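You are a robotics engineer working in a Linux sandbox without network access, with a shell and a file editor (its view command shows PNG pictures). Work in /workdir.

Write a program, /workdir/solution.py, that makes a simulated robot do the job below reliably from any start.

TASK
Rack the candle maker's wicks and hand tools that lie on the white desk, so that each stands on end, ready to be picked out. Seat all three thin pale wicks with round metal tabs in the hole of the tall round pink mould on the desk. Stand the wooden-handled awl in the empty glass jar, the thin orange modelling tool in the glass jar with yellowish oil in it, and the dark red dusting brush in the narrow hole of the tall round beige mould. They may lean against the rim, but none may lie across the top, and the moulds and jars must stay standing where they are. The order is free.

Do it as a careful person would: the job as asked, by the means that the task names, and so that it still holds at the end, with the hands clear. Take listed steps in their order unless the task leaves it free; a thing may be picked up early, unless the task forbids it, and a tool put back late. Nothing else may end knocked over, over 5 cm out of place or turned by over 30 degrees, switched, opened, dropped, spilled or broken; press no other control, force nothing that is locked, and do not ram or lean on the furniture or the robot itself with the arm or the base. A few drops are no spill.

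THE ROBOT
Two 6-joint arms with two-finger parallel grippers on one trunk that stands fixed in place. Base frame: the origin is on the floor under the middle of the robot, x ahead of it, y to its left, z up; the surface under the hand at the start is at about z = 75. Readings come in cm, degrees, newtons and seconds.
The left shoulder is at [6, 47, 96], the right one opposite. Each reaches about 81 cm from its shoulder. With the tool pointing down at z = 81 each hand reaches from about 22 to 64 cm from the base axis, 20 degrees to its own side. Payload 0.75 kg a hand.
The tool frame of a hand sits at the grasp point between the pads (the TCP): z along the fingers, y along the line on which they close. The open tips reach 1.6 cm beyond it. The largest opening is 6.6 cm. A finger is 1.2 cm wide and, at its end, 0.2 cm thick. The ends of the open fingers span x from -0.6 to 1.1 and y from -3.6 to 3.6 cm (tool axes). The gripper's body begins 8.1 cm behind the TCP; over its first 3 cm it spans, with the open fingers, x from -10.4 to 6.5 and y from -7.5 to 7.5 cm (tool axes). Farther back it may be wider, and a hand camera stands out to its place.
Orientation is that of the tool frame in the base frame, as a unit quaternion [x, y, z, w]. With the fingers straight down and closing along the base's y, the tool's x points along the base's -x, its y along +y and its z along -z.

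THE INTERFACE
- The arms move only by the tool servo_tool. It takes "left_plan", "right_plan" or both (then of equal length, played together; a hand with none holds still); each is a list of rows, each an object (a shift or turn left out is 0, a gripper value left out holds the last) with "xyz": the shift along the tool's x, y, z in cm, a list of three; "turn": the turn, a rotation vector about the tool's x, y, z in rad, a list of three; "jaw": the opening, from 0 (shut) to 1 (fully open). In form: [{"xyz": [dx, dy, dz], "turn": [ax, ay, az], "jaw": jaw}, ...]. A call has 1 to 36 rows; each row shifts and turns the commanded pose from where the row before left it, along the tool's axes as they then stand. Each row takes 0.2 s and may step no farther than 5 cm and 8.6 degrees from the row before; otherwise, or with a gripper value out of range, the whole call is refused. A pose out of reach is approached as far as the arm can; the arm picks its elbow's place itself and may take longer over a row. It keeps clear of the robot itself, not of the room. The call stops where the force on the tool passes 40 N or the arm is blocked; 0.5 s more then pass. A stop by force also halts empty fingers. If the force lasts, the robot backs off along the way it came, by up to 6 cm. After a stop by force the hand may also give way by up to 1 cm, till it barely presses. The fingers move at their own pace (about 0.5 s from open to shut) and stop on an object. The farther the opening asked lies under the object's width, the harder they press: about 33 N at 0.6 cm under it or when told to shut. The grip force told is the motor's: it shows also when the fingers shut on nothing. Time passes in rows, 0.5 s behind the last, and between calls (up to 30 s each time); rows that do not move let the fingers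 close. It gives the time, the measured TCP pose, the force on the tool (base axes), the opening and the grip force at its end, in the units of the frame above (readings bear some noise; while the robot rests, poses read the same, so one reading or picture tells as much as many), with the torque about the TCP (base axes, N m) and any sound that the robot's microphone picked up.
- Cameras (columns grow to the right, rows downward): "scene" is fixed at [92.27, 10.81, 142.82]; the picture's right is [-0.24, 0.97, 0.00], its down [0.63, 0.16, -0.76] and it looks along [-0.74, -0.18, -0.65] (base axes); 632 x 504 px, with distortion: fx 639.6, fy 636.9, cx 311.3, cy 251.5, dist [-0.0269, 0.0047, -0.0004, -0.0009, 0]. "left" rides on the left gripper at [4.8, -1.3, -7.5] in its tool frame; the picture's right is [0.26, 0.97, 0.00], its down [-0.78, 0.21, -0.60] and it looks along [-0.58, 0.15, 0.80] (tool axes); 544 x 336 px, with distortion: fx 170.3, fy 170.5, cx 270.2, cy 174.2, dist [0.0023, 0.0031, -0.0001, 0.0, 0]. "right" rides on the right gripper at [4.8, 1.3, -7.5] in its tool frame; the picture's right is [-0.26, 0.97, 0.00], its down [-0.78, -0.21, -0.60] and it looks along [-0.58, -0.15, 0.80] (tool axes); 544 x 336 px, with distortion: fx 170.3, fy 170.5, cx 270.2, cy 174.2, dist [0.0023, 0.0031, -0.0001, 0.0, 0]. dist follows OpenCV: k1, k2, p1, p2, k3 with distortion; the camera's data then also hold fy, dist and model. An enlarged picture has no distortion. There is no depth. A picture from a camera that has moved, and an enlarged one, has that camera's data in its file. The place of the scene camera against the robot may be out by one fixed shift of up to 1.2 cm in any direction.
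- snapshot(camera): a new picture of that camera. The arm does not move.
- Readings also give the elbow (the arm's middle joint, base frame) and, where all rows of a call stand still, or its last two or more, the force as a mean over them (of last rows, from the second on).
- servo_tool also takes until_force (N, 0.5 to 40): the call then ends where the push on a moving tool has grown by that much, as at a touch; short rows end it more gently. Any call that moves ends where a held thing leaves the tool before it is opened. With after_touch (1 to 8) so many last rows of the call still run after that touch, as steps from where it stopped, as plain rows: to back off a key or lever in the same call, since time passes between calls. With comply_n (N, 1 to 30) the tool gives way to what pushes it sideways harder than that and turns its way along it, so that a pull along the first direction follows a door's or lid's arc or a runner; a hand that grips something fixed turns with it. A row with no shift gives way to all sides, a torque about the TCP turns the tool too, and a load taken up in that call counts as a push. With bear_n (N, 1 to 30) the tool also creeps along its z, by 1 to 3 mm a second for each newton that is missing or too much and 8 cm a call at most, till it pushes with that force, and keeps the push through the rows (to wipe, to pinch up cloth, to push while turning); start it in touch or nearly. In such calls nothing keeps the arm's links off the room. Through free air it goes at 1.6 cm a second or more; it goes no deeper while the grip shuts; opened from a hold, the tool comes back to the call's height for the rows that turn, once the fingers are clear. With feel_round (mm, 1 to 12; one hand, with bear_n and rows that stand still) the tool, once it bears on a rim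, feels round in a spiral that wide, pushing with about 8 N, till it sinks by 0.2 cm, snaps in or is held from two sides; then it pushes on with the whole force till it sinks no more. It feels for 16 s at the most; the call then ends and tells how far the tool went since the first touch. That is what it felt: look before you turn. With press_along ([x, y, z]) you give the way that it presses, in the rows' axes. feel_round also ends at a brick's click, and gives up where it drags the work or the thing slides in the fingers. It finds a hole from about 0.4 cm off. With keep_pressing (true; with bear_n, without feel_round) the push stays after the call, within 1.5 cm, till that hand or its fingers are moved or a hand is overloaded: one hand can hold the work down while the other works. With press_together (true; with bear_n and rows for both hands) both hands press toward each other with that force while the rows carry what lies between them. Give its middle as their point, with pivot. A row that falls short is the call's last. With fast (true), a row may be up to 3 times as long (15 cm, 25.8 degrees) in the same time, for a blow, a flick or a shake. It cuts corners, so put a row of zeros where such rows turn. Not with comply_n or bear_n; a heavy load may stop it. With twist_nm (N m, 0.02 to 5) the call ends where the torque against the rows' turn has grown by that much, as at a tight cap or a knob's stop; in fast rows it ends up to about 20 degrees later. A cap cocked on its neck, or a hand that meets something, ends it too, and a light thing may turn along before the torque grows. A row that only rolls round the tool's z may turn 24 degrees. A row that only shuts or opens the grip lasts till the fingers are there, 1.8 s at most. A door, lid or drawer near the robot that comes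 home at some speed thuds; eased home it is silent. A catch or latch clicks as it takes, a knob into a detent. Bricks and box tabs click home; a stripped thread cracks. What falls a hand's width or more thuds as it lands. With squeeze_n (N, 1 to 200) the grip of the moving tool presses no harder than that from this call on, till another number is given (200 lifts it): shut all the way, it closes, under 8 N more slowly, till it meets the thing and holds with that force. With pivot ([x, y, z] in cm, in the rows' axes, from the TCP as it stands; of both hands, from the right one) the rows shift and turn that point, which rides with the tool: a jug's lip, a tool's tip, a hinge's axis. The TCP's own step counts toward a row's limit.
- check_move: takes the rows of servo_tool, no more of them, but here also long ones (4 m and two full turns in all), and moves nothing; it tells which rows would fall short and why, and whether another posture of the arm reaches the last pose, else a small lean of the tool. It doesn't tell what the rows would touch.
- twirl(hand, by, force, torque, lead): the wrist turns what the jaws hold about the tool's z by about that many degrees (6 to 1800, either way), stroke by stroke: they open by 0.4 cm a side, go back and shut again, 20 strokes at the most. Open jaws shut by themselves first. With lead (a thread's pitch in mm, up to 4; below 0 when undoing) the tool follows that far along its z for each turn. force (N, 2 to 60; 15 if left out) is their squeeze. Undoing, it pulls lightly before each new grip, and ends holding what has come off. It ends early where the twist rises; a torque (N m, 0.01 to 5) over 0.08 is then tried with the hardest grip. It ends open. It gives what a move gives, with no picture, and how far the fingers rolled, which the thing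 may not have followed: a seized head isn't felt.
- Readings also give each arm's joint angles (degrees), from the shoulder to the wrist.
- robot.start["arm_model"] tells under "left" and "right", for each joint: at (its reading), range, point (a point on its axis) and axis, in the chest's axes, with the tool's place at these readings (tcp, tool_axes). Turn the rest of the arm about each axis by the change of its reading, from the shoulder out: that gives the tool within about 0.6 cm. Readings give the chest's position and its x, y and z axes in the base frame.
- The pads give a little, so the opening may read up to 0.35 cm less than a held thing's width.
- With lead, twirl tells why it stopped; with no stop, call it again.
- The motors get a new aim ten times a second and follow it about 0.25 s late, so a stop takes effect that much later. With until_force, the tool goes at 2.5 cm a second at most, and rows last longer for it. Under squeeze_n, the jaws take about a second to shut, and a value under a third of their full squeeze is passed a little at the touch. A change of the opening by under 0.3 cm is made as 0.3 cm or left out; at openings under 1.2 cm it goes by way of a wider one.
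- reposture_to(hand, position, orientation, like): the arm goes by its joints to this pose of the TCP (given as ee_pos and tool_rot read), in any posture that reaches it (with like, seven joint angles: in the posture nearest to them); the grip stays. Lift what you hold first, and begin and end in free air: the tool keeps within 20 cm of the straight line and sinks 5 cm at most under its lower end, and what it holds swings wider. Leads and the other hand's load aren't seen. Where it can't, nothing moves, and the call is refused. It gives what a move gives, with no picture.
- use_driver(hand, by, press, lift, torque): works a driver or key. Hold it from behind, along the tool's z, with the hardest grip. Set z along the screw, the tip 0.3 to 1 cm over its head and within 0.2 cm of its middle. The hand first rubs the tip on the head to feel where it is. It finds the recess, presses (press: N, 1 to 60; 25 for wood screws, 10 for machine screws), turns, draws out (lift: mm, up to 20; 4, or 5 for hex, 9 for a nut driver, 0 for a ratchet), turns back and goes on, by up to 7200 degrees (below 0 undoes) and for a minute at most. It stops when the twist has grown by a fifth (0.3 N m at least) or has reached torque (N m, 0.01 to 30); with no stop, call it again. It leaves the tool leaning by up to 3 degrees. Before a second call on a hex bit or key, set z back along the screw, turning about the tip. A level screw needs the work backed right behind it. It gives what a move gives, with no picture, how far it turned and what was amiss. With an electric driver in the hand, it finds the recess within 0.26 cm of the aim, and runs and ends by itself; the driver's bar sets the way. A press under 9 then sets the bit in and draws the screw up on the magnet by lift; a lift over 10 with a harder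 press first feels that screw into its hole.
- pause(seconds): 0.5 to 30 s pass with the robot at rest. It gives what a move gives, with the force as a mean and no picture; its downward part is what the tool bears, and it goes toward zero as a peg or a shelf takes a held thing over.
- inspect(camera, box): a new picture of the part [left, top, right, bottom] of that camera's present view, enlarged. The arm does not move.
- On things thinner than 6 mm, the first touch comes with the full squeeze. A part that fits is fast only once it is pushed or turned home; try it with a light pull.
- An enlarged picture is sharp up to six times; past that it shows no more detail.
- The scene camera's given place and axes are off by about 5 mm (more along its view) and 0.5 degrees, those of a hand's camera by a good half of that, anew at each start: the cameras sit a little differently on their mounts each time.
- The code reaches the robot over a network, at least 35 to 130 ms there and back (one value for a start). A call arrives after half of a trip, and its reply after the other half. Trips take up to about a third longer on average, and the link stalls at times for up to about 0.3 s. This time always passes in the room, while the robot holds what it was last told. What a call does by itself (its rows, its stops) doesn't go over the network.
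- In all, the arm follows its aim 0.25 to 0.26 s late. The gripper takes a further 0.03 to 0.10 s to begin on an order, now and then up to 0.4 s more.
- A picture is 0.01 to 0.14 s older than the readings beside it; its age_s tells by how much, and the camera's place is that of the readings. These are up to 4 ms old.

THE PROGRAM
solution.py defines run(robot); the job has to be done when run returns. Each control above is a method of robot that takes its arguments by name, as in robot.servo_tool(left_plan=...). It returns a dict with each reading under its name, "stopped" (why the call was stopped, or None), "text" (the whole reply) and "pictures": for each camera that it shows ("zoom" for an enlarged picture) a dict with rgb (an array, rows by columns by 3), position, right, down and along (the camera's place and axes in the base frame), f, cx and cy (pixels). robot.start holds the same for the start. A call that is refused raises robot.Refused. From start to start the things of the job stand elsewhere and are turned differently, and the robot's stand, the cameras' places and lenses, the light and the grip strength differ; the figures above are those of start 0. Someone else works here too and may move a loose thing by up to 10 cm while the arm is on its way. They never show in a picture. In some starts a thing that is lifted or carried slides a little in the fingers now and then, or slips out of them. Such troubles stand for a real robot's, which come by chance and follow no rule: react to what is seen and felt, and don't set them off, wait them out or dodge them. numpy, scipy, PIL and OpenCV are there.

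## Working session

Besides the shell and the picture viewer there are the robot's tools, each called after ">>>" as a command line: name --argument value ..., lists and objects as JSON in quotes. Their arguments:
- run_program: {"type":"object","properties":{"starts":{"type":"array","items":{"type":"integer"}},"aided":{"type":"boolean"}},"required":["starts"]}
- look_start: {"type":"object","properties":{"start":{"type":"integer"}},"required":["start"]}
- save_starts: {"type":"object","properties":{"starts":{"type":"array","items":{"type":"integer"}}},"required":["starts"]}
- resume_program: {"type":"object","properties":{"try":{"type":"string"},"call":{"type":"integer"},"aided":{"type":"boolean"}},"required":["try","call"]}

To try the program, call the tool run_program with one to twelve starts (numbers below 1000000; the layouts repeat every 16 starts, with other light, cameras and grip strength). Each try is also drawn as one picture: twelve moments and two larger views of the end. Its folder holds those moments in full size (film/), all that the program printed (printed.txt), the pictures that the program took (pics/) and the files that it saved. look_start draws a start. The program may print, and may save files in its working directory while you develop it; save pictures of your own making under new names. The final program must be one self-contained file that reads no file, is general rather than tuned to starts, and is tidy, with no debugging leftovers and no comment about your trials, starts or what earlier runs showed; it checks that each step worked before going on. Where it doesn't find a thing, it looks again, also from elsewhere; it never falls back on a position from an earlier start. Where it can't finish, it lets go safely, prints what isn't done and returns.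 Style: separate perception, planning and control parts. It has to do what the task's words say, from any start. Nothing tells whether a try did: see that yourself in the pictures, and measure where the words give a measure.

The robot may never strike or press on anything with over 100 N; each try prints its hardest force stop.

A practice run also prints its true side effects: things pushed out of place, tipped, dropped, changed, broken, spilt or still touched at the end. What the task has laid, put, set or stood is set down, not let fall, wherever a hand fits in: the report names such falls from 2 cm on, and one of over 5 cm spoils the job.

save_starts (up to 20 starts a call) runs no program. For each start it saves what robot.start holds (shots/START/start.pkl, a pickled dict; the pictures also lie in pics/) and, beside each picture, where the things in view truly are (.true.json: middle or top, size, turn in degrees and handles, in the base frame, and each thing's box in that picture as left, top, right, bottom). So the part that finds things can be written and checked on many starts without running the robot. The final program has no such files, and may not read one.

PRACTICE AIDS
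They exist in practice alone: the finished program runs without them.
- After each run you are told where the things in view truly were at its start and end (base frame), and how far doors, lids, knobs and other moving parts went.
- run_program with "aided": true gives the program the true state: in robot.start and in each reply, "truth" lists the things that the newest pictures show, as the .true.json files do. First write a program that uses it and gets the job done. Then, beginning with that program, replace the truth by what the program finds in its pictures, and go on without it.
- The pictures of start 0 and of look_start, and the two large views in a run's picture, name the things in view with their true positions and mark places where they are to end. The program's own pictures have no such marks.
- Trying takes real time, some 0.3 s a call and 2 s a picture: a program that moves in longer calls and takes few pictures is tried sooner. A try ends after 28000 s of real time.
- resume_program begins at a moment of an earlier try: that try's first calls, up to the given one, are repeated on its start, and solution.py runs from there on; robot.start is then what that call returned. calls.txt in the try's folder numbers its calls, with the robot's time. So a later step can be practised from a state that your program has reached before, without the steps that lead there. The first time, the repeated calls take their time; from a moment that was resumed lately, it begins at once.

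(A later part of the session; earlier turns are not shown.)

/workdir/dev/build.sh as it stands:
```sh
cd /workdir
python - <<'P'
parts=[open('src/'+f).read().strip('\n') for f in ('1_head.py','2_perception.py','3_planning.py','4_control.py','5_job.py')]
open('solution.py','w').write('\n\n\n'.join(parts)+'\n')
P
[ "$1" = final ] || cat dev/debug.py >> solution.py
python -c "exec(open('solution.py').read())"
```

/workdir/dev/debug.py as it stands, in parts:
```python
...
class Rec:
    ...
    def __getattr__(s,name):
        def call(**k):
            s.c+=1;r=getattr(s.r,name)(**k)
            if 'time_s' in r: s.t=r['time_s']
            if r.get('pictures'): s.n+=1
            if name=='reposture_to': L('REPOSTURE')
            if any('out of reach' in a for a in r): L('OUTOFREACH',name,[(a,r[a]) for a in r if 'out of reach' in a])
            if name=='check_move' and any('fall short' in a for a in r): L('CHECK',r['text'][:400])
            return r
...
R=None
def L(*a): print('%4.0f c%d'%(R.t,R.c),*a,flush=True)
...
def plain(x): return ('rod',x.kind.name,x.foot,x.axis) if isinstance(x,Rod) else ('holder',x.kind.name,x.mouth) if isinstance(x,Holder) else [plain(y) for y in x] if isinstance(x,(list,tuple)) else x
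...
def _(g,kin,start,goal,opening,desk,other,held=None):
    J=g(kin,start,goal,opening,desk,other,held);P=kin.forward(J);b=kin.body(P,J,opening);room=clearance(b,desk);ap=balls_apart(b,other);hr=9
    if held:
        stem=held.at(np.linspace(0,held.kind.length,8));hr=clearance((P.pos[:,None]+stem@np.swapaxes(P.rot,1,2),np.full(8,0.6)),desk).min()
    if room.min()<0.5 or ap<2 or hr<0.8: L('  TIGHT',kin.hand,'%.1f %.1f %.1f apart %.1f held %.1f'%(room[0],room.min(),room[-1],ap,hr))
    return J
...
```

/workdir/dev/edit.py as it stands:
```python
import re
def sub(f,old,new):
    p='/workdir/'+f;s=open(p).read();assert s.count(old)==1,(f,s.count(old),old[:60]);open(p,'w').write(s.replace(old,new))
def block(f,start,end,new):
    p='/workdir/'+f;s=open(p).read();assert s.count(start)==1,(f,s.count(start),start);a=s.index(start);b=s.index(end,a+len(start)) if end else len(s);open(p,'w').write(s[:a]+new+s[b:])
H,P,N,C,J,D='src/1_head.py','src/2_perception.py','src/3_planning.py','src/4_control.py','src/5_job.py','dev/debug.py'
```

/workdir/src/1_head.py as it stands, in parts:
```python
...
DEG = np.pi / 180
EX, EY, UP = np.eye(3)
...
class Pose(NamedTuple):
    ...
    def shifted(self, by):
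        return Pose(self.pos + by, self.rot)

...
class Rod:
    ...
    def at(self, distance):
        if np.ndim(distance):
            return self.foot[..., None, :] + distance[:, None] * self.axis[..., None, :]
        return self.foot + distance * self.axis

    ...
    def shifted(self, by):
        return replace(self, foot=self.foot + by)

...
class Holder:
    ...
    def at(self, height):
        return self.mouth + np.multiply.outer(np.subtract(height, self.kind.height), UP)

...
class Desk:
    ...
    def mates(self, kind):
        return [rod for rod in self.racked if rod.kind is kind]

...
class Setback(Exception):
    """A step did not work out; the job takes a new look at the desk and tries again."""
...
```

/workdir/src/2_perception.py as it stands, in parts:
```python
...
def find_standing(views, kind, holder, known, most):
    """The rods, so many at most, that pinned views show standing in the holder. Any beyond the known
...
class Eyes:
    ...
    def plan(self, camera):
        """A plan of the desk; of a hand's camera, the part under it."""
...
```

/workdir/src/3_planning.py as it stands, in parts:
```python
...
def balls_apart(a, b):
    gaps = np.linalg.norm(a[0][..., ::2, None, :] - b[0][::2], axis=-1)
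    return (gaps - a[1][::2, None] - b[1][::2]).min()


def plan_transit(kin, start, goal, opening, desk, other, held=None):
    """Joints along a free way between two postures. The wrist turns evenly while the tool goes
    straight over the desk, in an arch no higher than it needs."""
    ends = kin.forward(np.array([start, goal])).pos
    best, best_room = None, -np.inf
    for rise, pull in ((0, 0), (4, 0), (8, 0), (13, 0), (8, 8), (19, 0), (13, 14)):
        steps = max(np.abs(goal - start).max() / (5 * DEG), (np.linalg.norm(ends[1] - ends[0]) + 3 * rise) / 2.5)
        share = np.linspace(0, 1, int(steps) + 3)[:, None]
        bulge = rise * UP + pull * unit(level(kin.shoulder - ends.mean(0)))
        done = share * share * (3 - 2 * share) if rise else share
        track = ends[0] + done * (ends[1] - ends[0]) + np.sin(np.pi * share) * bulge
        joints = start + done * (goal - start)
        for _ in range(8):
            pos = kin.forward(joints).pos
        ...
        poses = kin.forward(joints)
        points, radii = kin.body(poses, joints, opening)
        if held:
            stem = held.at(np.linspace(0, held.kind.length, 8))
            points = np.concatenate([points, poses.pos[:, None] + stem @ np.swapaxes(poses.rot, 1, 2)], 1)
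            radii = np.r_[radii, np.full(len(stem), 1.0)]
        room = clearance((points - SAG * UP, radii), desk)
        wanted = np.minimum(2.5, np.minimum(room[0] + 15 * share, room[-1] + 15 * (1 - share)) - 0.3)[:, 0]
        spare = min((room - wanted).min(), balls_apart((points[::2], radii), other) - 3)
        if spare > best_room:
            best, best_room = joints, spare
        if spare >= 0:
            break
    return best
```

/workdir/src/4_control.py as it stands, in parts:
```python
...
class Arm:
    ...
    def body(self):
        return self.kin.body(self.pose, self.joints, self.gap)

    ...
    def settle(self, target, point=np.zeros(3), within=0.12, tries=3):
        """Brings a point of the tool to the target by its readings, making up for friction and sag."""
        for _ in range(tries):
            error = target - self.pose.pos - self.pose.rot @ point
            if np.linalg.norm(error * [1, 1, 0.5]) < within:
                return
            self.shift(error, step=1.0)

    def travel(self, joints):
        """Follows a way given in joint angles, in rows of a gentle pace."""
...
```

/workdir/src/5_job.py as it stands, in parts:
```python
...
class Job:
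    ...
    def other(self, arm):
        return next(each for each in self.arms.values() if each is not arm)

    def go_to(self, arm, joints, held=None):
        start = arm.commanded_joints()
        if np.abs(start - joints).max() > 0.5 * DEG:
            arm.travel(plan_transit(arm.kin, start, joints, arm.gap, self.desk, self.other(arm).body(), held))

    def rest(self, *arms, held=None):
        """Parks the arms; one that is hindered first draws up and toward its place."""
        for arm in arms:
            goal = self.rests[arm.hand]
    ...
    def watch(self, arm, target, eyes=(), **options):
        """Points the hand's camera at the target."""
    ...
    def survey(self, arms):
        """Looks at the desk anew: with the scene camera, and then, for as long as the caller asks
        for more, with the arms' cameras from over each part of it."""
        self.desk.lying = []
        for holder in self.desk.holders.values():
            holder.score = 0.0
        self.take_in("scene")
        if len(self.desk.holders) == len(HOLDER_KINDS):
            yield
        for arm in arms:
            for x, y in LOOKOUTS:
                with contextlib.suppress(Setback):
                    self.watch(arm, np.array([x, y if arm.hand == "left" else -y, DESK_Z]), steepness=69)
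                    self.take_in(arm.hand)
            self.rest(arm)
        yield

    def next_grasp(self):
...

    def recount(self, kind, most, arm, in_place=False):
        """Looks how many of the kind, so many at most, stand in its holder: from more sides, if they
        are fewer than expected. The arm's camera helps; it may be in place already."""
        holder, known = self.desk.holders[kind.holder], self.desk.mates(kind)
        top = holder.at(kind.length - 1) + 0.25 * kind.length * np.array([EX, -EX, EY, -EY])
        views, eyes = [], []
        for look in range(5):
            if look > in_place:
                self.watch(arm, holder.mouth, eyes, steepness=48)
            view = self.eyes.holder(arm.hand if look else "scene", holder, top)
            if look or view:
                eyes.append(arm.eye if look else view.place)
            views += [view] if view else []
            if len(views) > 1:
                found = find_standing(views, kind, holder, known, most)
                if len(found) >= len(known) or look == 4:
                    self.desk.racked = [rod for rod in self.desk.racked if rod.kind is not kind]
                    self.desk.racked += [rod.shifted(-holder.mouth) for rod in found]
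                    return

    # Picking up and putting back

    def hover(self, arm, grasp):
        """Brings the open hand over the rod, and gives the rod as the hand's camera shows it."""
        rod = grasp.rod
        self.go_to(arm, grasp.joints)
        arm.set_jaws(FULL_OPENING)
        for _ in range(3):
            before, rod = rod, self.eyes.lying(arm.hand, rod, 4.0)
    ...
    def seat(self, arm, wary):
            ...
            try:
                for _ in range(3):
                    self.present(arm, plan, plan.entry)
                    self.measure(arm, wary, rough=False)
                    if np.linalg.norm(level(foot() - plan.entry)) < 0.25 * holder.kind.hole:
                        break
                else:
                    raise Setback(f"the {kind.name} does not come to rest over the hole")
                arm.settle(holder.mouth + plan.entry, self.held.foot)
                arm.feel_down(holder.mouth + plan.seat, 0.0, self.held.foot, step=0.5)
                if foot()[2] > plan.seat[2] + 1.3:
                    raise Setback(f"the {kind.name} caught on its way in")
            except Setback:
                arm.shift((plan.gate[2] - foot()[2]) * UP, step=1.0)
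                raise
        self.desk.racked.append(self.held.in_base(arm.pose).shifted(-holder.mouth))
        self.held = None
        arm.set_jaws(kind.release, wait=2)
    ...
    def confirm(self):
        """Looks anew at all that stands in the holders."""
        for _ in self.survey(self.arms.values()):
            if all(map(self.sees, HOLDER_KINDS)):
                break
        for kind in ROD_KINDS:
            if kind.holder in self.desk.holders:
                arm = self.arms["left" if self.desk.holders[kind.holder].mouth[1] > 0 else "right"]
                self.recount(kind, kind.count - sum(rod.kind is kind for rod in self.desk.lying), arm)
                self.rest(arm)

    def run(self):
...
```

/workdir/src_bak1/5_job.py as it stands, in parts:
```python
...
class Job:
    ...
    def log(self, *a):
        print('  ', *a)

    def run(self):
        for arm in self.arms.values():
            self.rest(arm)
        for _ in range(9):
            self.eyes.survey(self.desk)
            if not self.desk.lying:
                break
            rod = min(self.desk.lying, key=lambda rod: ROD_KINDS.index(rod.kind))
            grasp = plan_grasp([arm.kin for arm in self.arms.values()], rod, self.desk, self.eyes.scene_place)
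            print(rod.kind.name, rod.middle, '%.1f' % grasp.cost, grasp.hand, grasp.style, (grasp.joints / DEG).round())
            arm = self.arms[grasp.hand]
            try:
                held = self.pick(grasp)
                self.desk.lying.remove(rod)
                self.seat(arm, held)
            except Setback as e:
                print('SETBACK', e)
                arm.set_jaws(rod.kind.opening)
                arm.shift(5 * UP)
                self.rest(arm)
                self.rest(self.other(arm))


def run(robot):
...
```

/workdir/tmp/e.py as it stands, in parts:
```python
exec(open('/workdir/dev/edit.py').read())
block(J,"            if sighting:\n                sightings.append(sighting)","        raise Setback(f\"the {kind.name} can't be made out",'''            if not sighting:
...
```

```bash
cd /workdir && python - <<'E'
exec(open('/workdir/dev/edit.py').read())
sub(N,'''    best, best_room = None, -np.inf
    for rise''','''    best, best_spare = None, -3.0       # with less than that, something would be touched
    for rise''')
sub(N,'''balls_apart((points[::2], radii), other) - 3)
        if spare > best_room:
            best, best_room = joints, spare
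        if spare >= 0:
            break
    return best
''','''balls_apart((points[::2], radii), other) - 4.5)
        if spare > best_spare:
            best, best_spare = joints, spare
        if spare >= 0:
            break
    return best
''')
sub(N,'''    """Joints along a free way between two postures. The wrist turns evenly while the tool goes
    straight over the desk, in an arch no higher than it needs."""''','''    """Joints along a free way between two postures, or None. The wrist turns evenly while the tool
    goes straight over the desk, in an arch no higher than it needs."""''')
sub(J,'''        if np.abs(start - joints).max() > 0.5 * DEG:
            arm.travel(plan_transit(arm.kin, start, joints, arm.gap, self.desk, self.other(arm).body(), held))
''','''        if np.abs(start - joints).max() > 0.5 * DEG:
            way = plan_transit(arm.kin, start, joints, arm.gap, self.desk, self.other(arm).body(), held)
            if way is None:
                raise Setback(f"the {arm.hand} arm has no free way")
            arm.travel(way)
''')
block(J,'''    def recount(self''','''    # Picking up''','''    def recount(self, kind, most):
        """Looks how many of the kind, so many at most, stand in its holder: from more sides, if they
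        are fewer than expected."""
        holder, known = self.desk.holders[kind.holder], self.desk.mates(kind)
        arm = self.arms["left" if holder.mouth[1] > 0 else "right"]
        top = holder.at(kind.length - 1) + 0.25 * kind.length * np.array([EX, -EX, EY, -EY])
        views, eyes = [], []
        for look in range(5):
            if look:
                self.watch(arm, holder.mouth, eyes, steepness=48)
            view = self.eyes.holder(arm.hand if look else "scene", holder, top)
            if look or view:
                eyes.append(arm.eye if look else view.place)
            views += [view] if view else []
            if len(views) > 1:
                found = find_standing(views, kind, holder, known, most)
                if len(found) >= len(known) or look == 4:
                    self.desk.racked = [rod for rod in self.desk.racked if rod.kind is not kind]
                    self.desk.racked += [rod.shifted(-holder.mouth) for rod in found]
                    break
        self.rest(arm)

''')
sub(J,'''                arm.settle(holder.mouth + plan.entry, self.held.foot)
''','''                self.rest(self.other(arm))
                arm.settle(holder.mouth + plan.entry, self.held.foot)
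''')
sub(J,'''        self.rest(arm)
        self.recount(kind, racked + 1, helper, in_place=len(self.desk.mates(kind)) > racked)
''','''        self.rest(helper, arm)
        self.recount(kind, racked + 1)
''')
sub(J,'''                arm = self.arms["left" if self.desk.holders[kind.holder].mouth[1] > 0 else "right"]
                self.recount(kind, kind.count - sum(rod.kind is kind for rod in self.desk.lying), arm)
                self.rest(arm)
''','''                self.recount(kind, kind.count - sum(rod.kind is kind for rod in self.desk.lying))
''')
sub(D,"""            if name=='reposture_to': L('REPOSTURE')
""","""            if name=='reposture_to': L('REPOSTURE')
            if r.get('stopped'): print('STOP c%d'%s.c,r['stopped'][15:].replace('the force on the tool passed its limit','').replace('(the readings are from after the stop)',''))
""")
sub(D,"""    J=g(kin,start,goal,opening,desk,other,held);P=""","""    J=g(kin,start,goal,opening,desk,other,held)
    if J is None: print('NOWAY c%d'%R.c,kin.hand,(start/DEG).round(),(goal/DEG).round(),bool(held));R.log.append(dict(tag='noway',c=R.c,args=(kin.hand,start,goal,opening,plain(list(desk.holders.values())),plain(desk.lying),plain(desk.racked),other,held and plain(held))));return J
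    P=""")
E
sh dev/build.sh
```

```text
(no output)
```

>>> run_program --starts '[403,408,409,410,412,414,415,416,417,418,423,445]'

```text
start 403: the program ran to its end; ended at 715 s after 866 calls; force stops 0; side effects: none; picture: runs/037_start403/film.png
truly, at the start (base frame, cm): tabbed wick middle [32.0, 20.0, 75.3], turned -90.0 degrees; tall pink tulip mould middle [49.6, 23.8, 78.0], turned 20.0 degrees; tabbed wick middle [42.0, 12.0, 75.4], turned -90.0 degrees; tabbed wick middle [32.0, 28.0, 75.3], turned -90.0 degrees; wooden awl middle [34.4, 4.4, 75.7], turned -176.0 degrees; empty candle jar middle [49.0, -1.0, 78.4], turned -90.0 degrees; orange modelling tool middle [36.4, -10.3, 75.5], turned -91.0 degrees; empty candle jar middle [57.8, 3.8, 78.4], turned -157.0 degrees; dusting brush middle [43.0, -32.0, 75.6], turned -145.0 degrees; tall rosebud mould middle [44.9, -12.8, 78.0], turned 7.0 degrees; warming plate middle [73.8, 26.3, 80.4], turned -88.0 degrees
truly, at the end (base frame, cm): tabbed wick middle [49.7, 24.4, 82.0], turned 144.0 degrees; tall pink tulip mould middle [49.6, 23.8, 78.0], turned 20.0 degrees; tabbed wick middle [47.9, 23.4, 82.0], turned -101.0 degrees; tabbed wick middle [50.1, 23.3, 82.0], turned 110.0 degrees; wooden awl middle [50.3, -0.2, 81.2], turned -152.0 degrees; empty candle jar middle [49.0, -1.0, 78.4], turned -90.0 degrees; orange modelling tool middle [57.2, 6.5, 82.4], turned -82.0 degrees; empty candle jar middle [57.8, 3.8, 78.4], turned -157.0 degrees; dusting brush middle [41.0, -12.6, 84.8], turned 174.0 degrees; tall rosebud mould middle [44.9, -12.8, 78.0], turned 7.0 degrees; small weighing cup middle [21.5, 67.5, 77.3], turned -90.0 degrees
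truly, parts that move: fan button slides from 0 (shut) to 2 (open) mm: -0 at the start, -0 to -0 on the way, -0 at the end; fan rotor turns from 0 (shut) to 360 (open) degrees: 0 at the start, 0 to 0 on the way, 0 at the end; dial turns from 0 (shut) to 355 (open) degrees: 0 at the start, 0 to 0 on the way, 0 at the end
Trying again: the wick can't be made out over the pink mould
Trying again: the wick can't be made out over the pink mould
Trying again: the wick can't be made out over the pink mould
Trying again: the wick can't be made out over the pink mould
Trying again: the modelling tool can't be made out over the jar with oil
Trying again: the modelling tool can't be made out over the jar with oil
All wicks and tools stand in their holders.

start 408: the program ran to its end; ended at 493 s after 574 calls; force stops 0; side effects: none; picture: runs/037_start408/film.png
truly, at the start (base frame, cm): tabbed wick middle [27.0, 25.0, 75.3], turned -90.0 degrees; tall pink tulip mould middle [47.5, 27.8, 78.0], turned -65.0 degrees; tabbed wick middle [37.0, 17.0, 75.4], turned -90.0 degrees; tabbed wick middle [27.0, 33.0, 75.3], turned -90.0 degrees; wooden awl middle [29.5, 6.6, 75.7], turned 162.0 degrees; empty candle jar middle [44.0, 4.0, 78.4], turned -90.0 degrees; orange modelling tool middle [32.1, -8.1, 75.5], turned -104.0 degrees; empty candle jar middle [52.3, 17.2, 78.4], turned 82.0 degrees; dusting brush middle [26.4, -9.3, 75.6], turned 98.0 degrees; tall rosebud mould middle [48.2, -12.0, 78.0], turned -117.0 degrees; warming plate cord middle [59.9, -19.0, 75.7]; warming plate middle [68.8, 31.3, 80.4], turned -88.0 degrees
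truly, at the end (base frame, cm): tabbed wick middle [45.7, 28.1, 82.0], turned 122.0 degrees; tall pink tulip mould middle [47.5, 27.8, 78.0], turned -65.0 degrees; tabbed wick middle [48.1, 28.5, 82.0], turned -72.0 degrees; tabbed wick middle [47.0, 27.5, 82.0], turned 71.0 degrees; wooden awl middle [44.8, 2.6, 81.2], turned 104.0 degrees; empty candle jar middle [44.0, 4.0, 78.4], turned -90.0 degrees; orange modelling tool middle [52.2, 19.9, 82.5], turned -89.0 degrees; empty candle jar middle [52.3, 17.2, 78.4], turned 82.0 degrees; dusting brush middle [47.7, -15.9, 84.8], turned -99.0 degrees; tall rosebud mould middle [48.2, -12.0, 78.0], turned -117.0 degrees
truly, parts that move: fan rotor turns from 0 (shut) to 360 (open) degrees: 0 at the start, 0 to 0 on the way, 0 at the end; fan button slides from 0 (shut) to 2 (open) mm: -0 at the start, -0 to -0 on the way, -0 at the end; wick case lid turns from 0 (shut) to 125 (open) degrees: -0 at the start, -0 to -0 on the way, -0 at the end; dial turns from 0 (shut) to 355 (open) degrees: 0 at the start, 0 to 0 on the way, 0 at the end
All wicks and tools stand in their holders.

start 409: the program ran to its end; ended at 473 s after 571 calls; force stops 0; side effects: none; picture: runs/037_start409/film.png
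truly, at the start (base frame, cm): tabbed wick middle [27.0, 20.0, 75.3], turned -90.0 degrees; tall pink tulip mould middle [40.6, 23.8, 78.0], turned -111.0 degrees; tabbed wick middle [37.0, 12.0, 75.4], turned -90.0 degrees; tabbed wick middle [27.0, 28.0, 75.3], turned -90.0 degrees; wooden awl middle [28.8, 5.8, 75.7], turned -171.0 degrees; empty candle jar middle [44.0, -1.0, 78.4], turned -90.0 degrees; orange modelling tool middle [30.4, -8.0, 75.5], turned -173.0 degrees; empty candle jar middle [51.5, 12.1, 78.4], turned 102.0 degrees; dusting brush middle [35.3, -36.3, 75.6], turned -32.0 degrees; tall rosebud mould middle [50.1, -19.4, 78.0], turned 167.0 degrees; warming plate cord middle [59.9, -24.0, 75.7]
truly, at the end (base frame, cm): tabbed wick middle [40.3, 23.2, 82.0], turned 55.0 degrees; tall pink tulip mould middle [40.6, 23.8, 78.0], turned -111.0 degrees; tabbed wick middle [40.9, 24.3, 82.0], turned -174.0 degrees; tabbed wick middle [39.4, 25.2, 82.0], turned 31.0 degrees; wooden awl middle [44.7, -2.4, 81.2], turned 116.0 degrees; empty candle jar middle [44.0, -1.0, 78.4], turned -90.0 degrees; orange modelling tool middle [53.2, 10.0, 82.4], turned -57.0 degrees; empty candle jar middle [51.5, 12.1, 78.4], turned 102.0 degrees; dusting brush middle [52.9, -22.2, 84.8], turned -46.0 degrees; tall rosebud mould middle [50.1, -19.4, 78.0], turned 167.0 degrees
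truly, parts that move: fan button slides from 0 (shut) to 2 (open) mm: -0 at the start, -0 to -0 on the way, -0 at the end; fan rotor turns from 0 (shut) to 360 (open) degrees: 0 at the start, 0 to 0 on the way, 0 at the end; dial turns from 0 (shut) to 355 (open) degrees: 0 at the start, 0 to 0 on the way, 0 at the end; top drawer unit drawer slides from 0 (shut) to 535 (open) mm: 0 at the start, 0 to 0 on the way, 0 at the end; wick case lid turns from 0 (shut) to 125 (open) degrees: -0 at the start, -0 to -0 on the way, -0 at the end
NOWAY c157 left [-59.  32. 155. -44. -89.  -6.] [-40. -23. 121.   0.  82. -40.] False
NOWAY c159 left [-68.  18. 163. -52. -86.  -3.] [-40. -23. 121.   0.  82. -40.] False
All wicks and tools stand in their holders.

start 410: the program ran to its end; ended at 523 s after 566 calls; force stops 0; side effects: none; picture: runs/037_start410/film.png
truly, at the start (base frame, cm): tabbed wick middle [27.0, 20.0, 75.3], turned -90.0 degrees; tall pink tulip mould middle [54.2, 23.5, 78.0], turned 104.0 degrees; tabbed wick middle [37.0, 12.0, 75.4], turned -90.0 degrees; tabbed wick middle [27.0, 28.0, 75.3], turned -90.0 degrees; wooden awl middle [26.1, -8.1, 75.7], turned -96.0 degrees; empty candle jar middle [44.0, -1.0, 78.4], turned -90.0 degrees; orange modelling tool middle [35.0, -0.3, 75.5], turned 77.0 degrees; empty candle jar middle [51.5, 13.7, 78.4], turned -111.0 degrees; dusting brush middle [40.3, -37.2, 75.6], turned -8.0 degrees; tall rosebud mould middle [52.1, -11.3, 78.0], turned -21.0 degrees; warming plate middle [68.8, 26.3, 80.4], turned -88.0 degrees; warming plate cord middle [59.9, -24.0, 75.7]; fan button middle [70.4, 4.1, 77.9], slid to -0.0 (shut 0.0, open 0.2)
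truly, at the end (base frame, cm): tabbed wick middle [54.8, 23.8, 82.0], turned -169.0 degrees; tall pink tulip mould middle [54.2, 23.5, 78.0], turned 105.0 degrees; tabbed wick middle [53.5, 23.1, 82.0], turned -93.0 degrees; tabbed wick middle [53.5, 24.6, 82.0], turned 175.0 degrees; wooden awl middle [46.1, -0.7, 82.0], turned -178.0 degrees; empty candle jar middle [44.0, -1.0, 78.4], turned -90.0 degrees; orange modelling tool middle [54.2, 14.2, 82.5], turned 5.0 degrees; empty candle jar middle [51.5, 13.7, 78.4], turned -111.0 degrees; dusting brush middle [56.1, -11.1, 84.8], turned 0.0 degrees; tall rosebud mould middle [52.1, -11.3, 78.0], turned -21.0 degrees
truly, parts that move: fan button slides from 0 (shut) to 2 (open) mm: -0 at the start, -0 to -0 on the way, -0 at the end; fan rotor turns from 0 (shut) to 360 (open) degrees: 0 at the start, 0 to 0 on the way, 0 at the end; hot plate knob turns from 0 (shut) to 240 (open) degrees: 0 at the start, 0 to 0 on the way, 0 at the end; warming plate plus key slides from 0 (shut) to 2 (open) mm: -0 at the start, -0 to -0 on the way, -0 at the end; warming plate minus key slides from 0 (shut) to 2 (open) mm: -0 at the start, -0 to -0 on the way, -0 at the end; dial turns from 0 (shut) to 355 (open) degrees: 0 at the start, 0 to 0 on the way, 0 at the end
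All wicks and tools stand in their holders.

start 412: the program ran to its end; ended at 517 s after 576 calls; force stops 0; side effects: none; picture: runs/037_start412/film.png
truly, at the start (base frame, cm): tabbed wick middle [27.0, 20.0, 75.3], turned -90.0 degrees; tall pink tulip mould middle [43.8, 21.1, 78.0], turned 163.0 degrees; tabbed wick middle [37.0, 12.0, 75.4], turned -90.0 degrees; tabbed wick middle [27.0, 28.0, 75.3], turned -90.0 degrees; wooden awl middle [35.7, 20.9, 75.7], turned 99.0 degrees; empty candle jar middle [49.4, -3.7, 78.4], turned 95.0 degrees; orange modelling tool middle [31.0, -3.8, 75.5], turned -147.0 degrees; empty candle jar middle [53.2, 16.9, 78.4], turned -174.0 degrees; dusting brush middle [39.5, -25.5, 75.6], turned 1.0 degrees; tall rosebud mould middle [43.7, -16.6, 78.0], turned 86.0 degrees; warming plate middle [68.8, 26.3, 80.4], turned -88.0 degrees; fan button middle [70.4, 4.1, 77.9], slid to -0.0 (shut 0.0, open 0.2)
truly, at the end (base frame, cm): tabbed wick middle [43.0, 20.9, 82.0], turned 137.0 degrees; tall pink tulip mould middle [43.8, 21.1, 78.0], turned 163.0 degrees; tabbed wick middle [44.5, 20.7, 82.0], turned -21.0 degrees; tabbed wick middle [43.1, 22.7, 82.0], turned 134.0 degrees; wooden awl middle [49.2, -2.4, 81.2], turned -77.0 degrees; empty candle jar middle [49.5, -3.9, 78.4], turned 96.0 degrees; orange modelling tool middle [54.0, 14.3, 82.4], turned 112.0 degrees; empty candle jar middle [53.2, 16.9, 78.4], turned -174.0 degrees; dusting brush middle [46.8, -19.2, 84.8], turned -42.0 degrees; tall rosebud mould middle [43.7, -16.6, 78.0], turned 86.0 degrees; warming plate cord middle [59.9, -24.0, 75.7]
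truly, parts that move: fan button slides from 0 (shut) to 2 (open) mm: -0 at the start, -0 to -0 on the way, -0 at the end; fan rotor turns from 0 (shut) to 360 (open) degrees: 0 at the start, 0 to 0 on the way, 0 at the end; red warming plate switch turns from -10 (shut) to 10 (open) degrees: -10 at the start, -10 to -10 on the way, -10 at the end; wick case lid turns from 0 (shut) to 125 (open) degrees: -0 at the start, -0 to -0 on the way, -0 at the end; dial turns from 0 (shut) to 355 (open) degrees: 0 at the start, 0 to 0 on the way, 0 at the end
All wicks and tools stand in their holders.

start 414: the program ran to its end; ended at 473 s after 587 calls; force stops 0; side effects: none; picture: runs/037_start414/film.png
truly, at the start (base frame, cm): tabbed wick middle [32.0, 20.0, 75.3], turned -90.0 degrees; tall pink tulip mould middle [52.8, 23.4, 78.0], turned 14.0 degrees; tabbed wick middle [42.0, 12.0, 75.4], turned -90.0 degrees; tabbed wick middle [32.0, 28.0, 75.3], turned -90.0 degrees; wooden awl middle [31.6, 9.7, 75.7], turned 72.0 degrees; empty candle jar middle [49.0, -4.4, 78.4], turned 74.0 degrees; orange modelling tool middle [36.3, -5.4, 75.5], turned -147.0 degrees; empty candle jar middle [56.7, 8.9, 78.4], turned -75.0 degrees; dusting brush middle [32.8, -22.5, 75.6], turned 38.0 degrees; tall rosebud mould middle [54.4, -15.4, 78.0], turned 87.0 degrees; warming plate middle [73.8, 26.3, 80.4], turned -88.0 degrees; warming plate cord middle [64.9, -24.0, 75.7]
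truly, at the end (base frame, cm): tabbed wick middle [53.1, 22.7, 82.0], turned -109.0 degrees; tall pink tulip mould middle [52.8, 23.4, 78.0], turned 14.0 degrees; tabbed wick middle [52.0, 23.4, 82.0], turned -23.0 degrees; tabbed wick middle [53.0, 24.2, 82.0], turned -145.0 degrees; wooden awl middle [50.5, -4.6, 81.2], turned 173.0 degrees; empty candle jar middle [49.0, -4.4, 78.4], turned 74.0 degrees; orange modelling tool middle [57.7, 6.4, 82.5], turned 119.0 degrees; empty candle jar middle [56.7, 8.9, 78.4], turned -75.0 degrees; dusting brush middle [58.5, -16.1, 84.8], turned -9.0 degrees; tall rosebud mould middle [54.4, -15.4, 78.0], turned 87.0 degrees
truly, parts that move: fan button slides from 0 (shut) to 2 (open) mm: -0 at the start, -0 to -0 on the way, -0 at the end; fan rotor turns from 0 (shut) to 360 (open) degrees: 0 at the start, 0 to 0 on the way, 0 at the end; wick case lid turns from 0 (shut) to 125 (open) degrees: -0 at the start, -0 to -0 on the way, -0 at the end; dial turns from 0 (shut) to 355 (open) degrees: 0 at the start, 0 to 0 on the way, 0 at the end
All wicks and tools stand in their holders.

start 415: the program ran to its end; ended at 528 s after 644 calls; force stops 0; side effects: none; picture: runs/037_start415/film.png
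truly, at the start (base frame, cm): tabbed wick middle [27.0, 20.0, 75.3], turned -90.0 degrees; tall pink tulip mould middle [49.0, 23.5, 78.0], turned 70.0 degrees; tabbed wick middle [37.0, 12.0, 75.4], turned -90.0 degrees; tabbed wick middle [27.0, 28.0, 75.3], turned -90.0 degrees; wooden awl middle [26.5, 2.6, 75.7], turned -98.0 degrees; empty candle jar middle [54.2, 1.9, 78.4], turned -90.0 degrees; orange modelling tool middle [44.8, -7.7, 75.5], turned -7.0 degrees; empty candle jar middle [54.3, 11.8, 78.4], turned -82.0 degrees; dusting brush middle [37.1, -35.9, 75.6], turned -70.0 degrees; tall rosebud mould middle [50.1, -15.1, 78.0], turned 106.0 degrees; warming plate middle [68.8, 26.3, 80.4], turned -88.0 degrees; warming plate cord middle [59.9, -24.0, 75.7]; fan button middle [70.4, 4.1, 77.9], slid to -0.0 (shut 0.0, open 0.2)
truly, at the end (base frame, cm): tabbed wick middle [48.5, 25.2, 82.0], turned 177.0 degrees; tall pink tulip mould middle [49.0, 23.5, 78.0], turned 70.0 degrees; tabbed wick middle [49.6, 23.2, 82.0], turned -113.0 degrees; tabbed wick middle [48.3, 23.1, 82.0], turned 23.0 degrees; wooden awl middle [53.7, 0.5, 81.2], turned 85.0 degrees; empty candle jar middle [54.1, 1.9, 78.4], turned -89.0 degrees; orange modelling tool middle [51.7, 10.8, 82.5], turned 13.0 degrees; empty candle jar middle [54.3, 11.8, 78.4], turned -82.0 degrees; dusting brush middle [47.9, -13.9, 84.8], turned 16.0 degrees; tall rosebud mould middle [44.0, -15.0, 78.0], turned 103.0 degrees; small weighing cup middle [16.5, 67.5, 77.3], turned -90.0 degrees; warming plate cord middle [59.9, -24.0, 75.7]
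truly, parts that move: fan button slides from 0 (shut) to 2 (open) mm: -0 at the start, -0 to -0 on the way, -0 at the end; fan rotor turns from 0 (shut) to 360 (open) degrees: 0 at the start, 0 to 0 on the way, 0 at the end; wick case lid turns from 0 (shut) to 125 (open) degrees: -0 at the start, -0 to -0 on the way, -0 at the end; dial turns from 0 (shut) to 355 (open) degrees: 0 at the start, 0 to 0 on the way, 0 at the end
STOP c206 14 (left hand): the held thing left the tool; the commanded pose is now the measured one
Trying again: stopped in row 14 (left hand): the held thing left the tool; the commanded pose is now the measuTrying again: the beige mould is not where it was seen
All wicks and tools stand in their holders.

start 416: the program ran to its end; ended at 526 s after 548 calls; force stops 0; side effects: none; picture: runs/037_start416/film.png
truly, at the start (base frame, cm): tabbed wick middle [27.0, 20.0, 75.3], turned -90.0 degrees; tall pink tulip mould middle [41.8, 21.4, 78.0], turned -148.0 degrees; tabbed wick middle [37.0, 12.0, 75.4], turned -90.0 degrees; tabbed wick middle [27.0, 28.0, 75.3], turned -90.0 degrees; wooden awl middle [24.3, 5.0, 75.7], turned -96.0 degrees; empty candle jar middle [50.3, -5.6, 78.4], turned -169.0 degrees; orange modelling tool middle [34.2, -11.8, 75.5], turned -89.0 degrees; empty candle jar middle [49.4, 7.4, 78.4], turned -178.0 degrees; dusting brush middle [24.8, -21.8, 75.6], turned -86.0 degrees; tall rosebud mould middle [46.7, -23.8, 78.0], turned 87.0 degrees
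truly, at the end (base frame, cm): tabbed wick middle [42.7, 21.0, 82.0], turned 34.0 degrees; tall pink tulip mould middle [41.8, 21.4, 78.0], turned -148.0 degrees; tabbed wick middle [41.2, 21.3, 82.0], turned 175.0 degrees; tabbed wick middle [42.4, 23.1, 82.0], turned 93.0 degrees; wooden awl middle [49.8, -7.0, 81.2], turned 81.0 degrees; empty candle jar middle [50.3, -5.6, 78.4], turned -169.0 degrees; orange modelling tool middle [49.4, 10.1, 82.5], turned -88.0 degrees; empty candle jar middle [49.4, 7.4, 78.4], turned -178.0 degrees; dusting brush middle [48.5, -27.4, 84.8], turned -64.0 degrees; tall rosebud mould middle [46.7, -23.8, 78.0], turned 87.0 degrees; small weighing cup middle [16.5, 67.5, 77.3], turned -90.0 degrees
truly, parts that move: fan rotor turns from 0 (shut) to 360 (open) degrees: 0 at the start, 0 to 0 on the way, 0 at the end; fan button slides from 0 (shut) to 2 (open) mm: -0 at the start, -0 to -0 on the way, -0 at the end; sprung tweezer leaf turns from 0 (shut) to 6 (open) degrees: -0 at the start, -0 to -0 on the way, -0 at the end; dial turns from 0 (shut) to 355 (open) degrees: 0 at the start, 0 to 0 on the way, 0 at the end; wick case lid turns from 0 (shut) to 125 (open) degrees: -0 at the start, -0 to -0 on the way, -0 at the end
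All wicks and tools stand in their holders.

start 417: the program ran to its end; ended at 517 s after 584 calls; force stops 0; side effects: none; picture: runs/037_start417/film.png
truly, at the start (base frame, cm): tabbed wick middle [27.0, 20.0, 75.3], turned -90.0 degrees; tall pink tulip mould middle [41.9, 21.0, 78.0], turned 91.0 degrees; tabbed wick middle [37.0, 12.0, 75.4], turned -90.0 degrees; tabbed wick middle [27.0, 28.0, 75.3], turned -90.0 degrees; wooden awl middle [31.7, 2.8, 75.7], turned -167.0 degrees; empty candle jar middle [47.0, 4.4, 78.4], turned 73.0 degrees; orange modelling tool middle [28.0, -10.8, 75.5], turned -57.0 degrees; empty candle jar middle [54.5, 15.9, 78.4], turned -12.0 degrees; dusting brush middle [29.8, -34.4, 75.6], turned -67.0 degrees; tall rosebud mould middle [40.1, -15.8, 78.0], turned -93.0 degrees; warming plate middle [68.8, 26.3, 80.4], turned -88.0 degrees
truly, at the end (base frame, cm): tabbed wick middle [41.3, 20.9, 82.0], turned 139.0 degrees; tall pink tulip mould middle [41.9, 21.0, 78.0], turned 91.0 degrees; tabbed wick middle [42.5, 20.5, 82.0], turned -162.0 degrees; tabbed wick middle [42.3, 21.9, 82.0], turned 141.0 degrees; wooden awl middle [48.4, 5.1, 81.2], turned -144.0 degrees; empty candle jar middle [47.0, 4.4, 78.4], turned 73.0 degrees; orange modelling tool middle [56.6, 17.6, 82.4], turned -141.0 degrees; empty candle jar middle [54.5, 15.9, 78.4], turned -12.0 degrees; dusting brush middle [38.0, -12.3, 84.8], turned 123.0 degrees; tall rosebud mould middle [40.1, -15.8, 78.0], turned -93.0 degrees; small weighing cup middle [16.5, 67.5, 77.3], turned -90.0 degrees
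truly, parts that move: fan button slides from 0 (shut) to 2 (open) mm: -0 at the start, -0 to -0 on the way, -0 at the end; fan rotor turns from 0 (shut) to 360 (open) degrees: 0 at the start, 0 to 0 on the way, 0 at the end; dial turns from 0 (shut) to 355 (open) degrees: 0 at the start, 0 to 0 on the way, 0 at the end
All wicks and tools stand in their holders.

start 418: the program ran to its end; ended at 471 s after 579 calls; force stops 0; side effects: none; picture: runs/037_start418/film.png
truly, at the start (base frame, cm): tabbed wick middle [27.0, 20.0, 75.3], turned -90.0 degrees; tall pink tulip mould middle [52.3, 21.1, 78.0], turned 78.0 degrees; tabbed wick middle [37.0, 12.0, 75.4], turned -90.0 degrees; tabbed wick middle [27.0, 28.0, 75.3], turned -90.0 degrees; wooden awl middle [32.2, 3.8, 75.7], turned 133.0 degrees; empty candle jar middle [44.0, -1.0, 78.4], turned -90.0 degrees; orange modelling tool middle [44.2, -7.6, 75.5], turned -6.0 degrees; empty candle jar middle [54.2, 8.1, 78.4], turned -179.0 degrees; dusting brush middle [36.0, -34.2, 75.6], turned -111.0 degrees; tall rosebud mould middle [44.9, -20.0, 78.0], turned 107.0 degrees; warming plate middle [68.8, 26.3, 80.4], turned -88.0 degrees; warming plate cord middle [59.9, -24.0, 75.7]; fan button middle [70.4, 4.1, 77.9], slid to -0.0 (shut 0.0, open 0.2)
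truly, at the end (base frame, cm): tabbed wick middle [52.4, 21.8, 82.0], turned -98.0 degrees; tall pink tulip mould middle [52.3, 21.1, 78.0], turned 78.0 degrees; tabbed wick middle [51.2, 20.8, 82.0], turned -49.0 degrees; tabbed wick middle [52.6, 20.5, 82.0], turned -110.0 degrees; wooden awl middle [45.2, -1.8, 81.2], turned 145.0 degrees; empty candle jar middle [44.0, -1.0, 78.4], turned -90.0 degrees; orange modelling tool middle [55.2, 5.6, 82.5], turned 115.0 degrees; empty candle jar middle [54.2, 8.1, 78.4], turned -179.0 degrees; dusting brush middle [48.0, -22.5, 84.8], turned -40.0 degrees; tall rosebud mould middle [44.9, -20.0, 78.0], turned 107.0 degrees; small weighing cup middle [16.5, 67.5, 77.3], turned -90.0 degrees
truly, parts that move: fan button slides from 0 (shut) to 2 (open) mm: -0 at the start, -0 to -0 on the way, -0 at the end; fan rotor turns from 0 (shut) to 360 (open) degrees: 0 at the start, 0 to 0 on the way, 0 at the end; wick case lid turns from 0 (shut) to 125 (open) degrees: -0 at the start, -0 to -0 on the way, -0 at the end; dial turns from 0 (shut) to 355 (open) degrees: 0 at the start, 0 to 0 on the way, 0 at the end; top drawer unit drawer slides from 0 (shut) to 535 (open) mm: 0 at the start, 0 to 0 on the way, 0 at the end; middle drawer unit drawer slides from 0 (shut) to 535 (open) mm: 0 at the start, 0 to 0 on the way, 0 at the end
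All wicks and tools stand in their holders.

start 423: the program ran to its end; ended at 480 s after 558 calls; force stops 0; side effects: none; picture: runs/037_start423/film.png
truly, at the start (base frame, cm): tabbed wick middle [27.0, 25.0, 75.3], turned -90.0 degrees; tall pink tulip mould middle [42.8, 28.1, 78.0], turned -115.0 degrees; tabbed wick middle [37.0, 17.0, 75.4], turned -90.0 degrees; tabbed wick middle [27.0, 33.0, 75.3], turned -90.0 degrees; wooden awl middle [24.6, -6.9, 75.7], turned -93.0 degrees; empty candle jar middle [44.0, 4.0, 78.4], turned -90.0 degrees; orange modelling tool middle [36.3, -10.9, 75.5], turned -85.0 degrees; empty candle jar middle [51.2, 13.6, 78.4], turned -160.0 degrees; dusting brush middle [41.4, -32.5, 75.6], turned -86.0 degrees; tall rosebud mould middle [47.6, -9.2, 78.0], turned -177.0 degrees; warming plate cord middle [59.9, -19.0, 75.7]; warming plate middle [68.8, 31.3, 80.4], turned -88.0 degrees
truly, at the end (base frame, cm): tabbed wick middle [42.0, 27.6, 82.0], turned 64.0 degrees; tall pink tulip mould middle [42.8, 28.1, 78.0], turned -115.0 degrees; tabbed wick middle [43.5, 27.7, 82.0], turned 109.0 degrees; tabbed wick middle [42.9, 29.9, 82.0], turned 15.0 degrees; wooden awl middle [44.2, 5.5, 81.2], turned -93.0 degrees; empty candle jar middle [44.0, 4.0, 78.4], turned -90.0 degrees; orange modelling tool middle [52.2, 16.1, 82.4], turned -115.0 degrees; empty candle jar middle [51.2, 13.6, 78.4], turned -160.0 degrees; dusting brush middle [43.9, -11.1, 84.8], turned -149.0 degrees; tall rosebud mould middle [47.5, -9.1, 78.0], turned -174.0 degrees
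truly, parts that move: fan rotor turns from 0 (shut) to 360 (open) degrees: 0 at the start, 0 to 0 on the way, 0 at the end; fan button slides from 0 (shut) to 2 (open) mm: -0 at the start, -0 to -0 on the way, -0 at the end; hot plate knob turns from 0 (shut) to 240 (open) degrees: 0 at the start, 0 to 0 on the way, 0 at the end; dial turns from 0 (shut) to 355 (open) degrees: 0 at the start, 0 to 0 on the way, 0 at the end
All wicks and tools stand in their holders.

start 445: the program ran to its end; ended at 491 s after 572 calls; force stops 0; side effects: none; picture: runs/037_start445/film.png
truly, at the start (base frame, cm): tabbed wick middle [27.0, 20.0, 75.3], turned -90.0 degrees; tall pink tulip mould middle [41.9, 22.3, 78.0], turned 168.0 degrees; tabbed wick middle [37.0, 12.0, 75.4], turned -90.0 degrees; tabbed wick middle [27.0, 28.0, 75.3], turned -90.0 degrees; wooden awl middle [28.8, 4.8, 75.7], turned 39.0 degrees; empty candle jar middle [51.4, -1.3, 78.4], turned 7.0 degrees; orange modelling tool middle [33.1, -11.1, 75.5], turned -73.0 degrees; empty candle jar middle [53.2, 9.5, 78.4], turned 85.0 degrees; dusting brush middle [44.7, -28.2, 75.6], turned 38.0 degrees; tall rosebud mould middle [47.6, -16.9, 78.0], turned -92.0 degrees; warming plate cord middle [59.9, -24.0, 75.7]
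truly, at the end (base frame, cm): tabbed wick middle [41.4, 21.6, 82.0], turned 11.0 degrees; tall pink tulip mould middle [41.9, 22.3, 78.0], turned 168.0 degrees; tabbed wick middle [42.6, 22.6, 82.0], turned -152.0 degrees; tabbed wick middle [41.3, 22.9, 82.0], turned 52.0 degrees; wooden awl middle [52.9, -1.5, 81.2], turned 165.0 degrees; empty candle jar middle [51.4, -1.3, 78.4], turned 7.0 degrees; orange modelling tool middle [55.6, 8.2, 82.4], turned 152.0 degrees; empty candle jar middle [53.2, 9.5, 78.4], turned 85.0 degrees; dusting brush middle [51.4, -18.0, 84.8], turned -18.0 degrees; tall rosebud mould middle [47.6, -16.9, 78.0], turned -92.0 degrees
truly, parts that move: fan button slides from 0 (shut) to 2 (open) mm: -0 at the start, -0 to -0 on the way, -0 at the end; fan rotor turns from 0 (shut) to 360 (open) degrees: 0 at the start, 0 to 0 on the way, 0 at the end; scale lamp key slides from 0 (shut) to 2 (open) mm: -0 at the start, -0 to -0 on the way, -0 at the end; wick case lid turns from 0 (shut) to 125 (open) degrees: -0 at the start, -0 to -0 on the way, -0 at the end; dial turns from 0 (shut) to 355 (open) degrees: 0 at the start, 0 to 0 on the way, 0 at the end
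Trying again: the brush is not where it was seen
All wicks and tools stand in their holders.
```

```bash
cd /workdir; cat dev/see.py; python dev/see.py runs/037_start403 "tag=='nopin'" 4 420; grep -c NOPIN runs/03[357]*/out.txt | tr '\n' ' ' | sed 's/runs\///g; s/\/out.txt//g'
```

```text
import sys,pickle,glob,cv2,numpy as np
# see.py runs expr(tag,c) cols width [slice]
ims=[]
for r in sys.argv[1].split(','):
  for d in sorted(glob.glob('/workdir/runs/'+r)):
    L=pickle.load(open(glob.glob(d+'/**/log.pkl',recursive=True)[0],'rb'))
    I=[cv2.imdecode(e['jpg'],1) for e in L if eval(sys.argv[2],dict(e))]
    if len(sys.argv)>5: I=eval('I['+sys.argv[5]+']')
    for i in I: cv2.putText(i,d.split('/')[-1],(4,46),0,0.6,(0,0,255),2)
    ims+=I
cols,w=int(sys.argv[3]),int(sys.argv[4])
ims=[cv2.resize(i,(w,i.shape[0]*w//i.shape[1]),interpolation=cv2.INTER_AREA) for i in ims]
H=max(i.shape[0] for i in ims);o=np.zeros((-(-len(ims)//cols)*H,cols*w,3),np.uint8)
for k,i in enumerate(ims): o[k//cols*H:k//cols*H+i.shape[0],k%cols*w:k%cols*w+w]=i
cv2.imwrite('/workdir/tmp/a.png',o);print(len(ims),o.shape)
033_start301:0 033_start302:0 033_start305:0 033_start306:0 033_start307:1 033_start308:0 033_start309:0 033_start311:1 033_start312:0 033_start313:0 033_start314:0 033_start315:3 035_start301:0 035_start400:0 035_start401:0 035_start402:0 035_start403:4 035_start404:1 035_start405:0 035_start406:0 035_start407:0 035_start411:0 035_start413:0 035_start429:0 037_start403:6 037_start408:0 037_start409:0 037_start410:0 037_start412:0 037_start414:0 037_start415:1 037_start416:0 037_start417:0 037_start418:0 037_start423:0 037_start445:0 Traceback (most recent call last):
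  File "/workdir/dev/see.py", line 13, in <module>
    H=max(i.shape[0] for i in ims);o=np.zeros((-(-len(ims)//cols)*H,cols*w,3),np.uint8)
ValueError: max() iterable argument is empty
```

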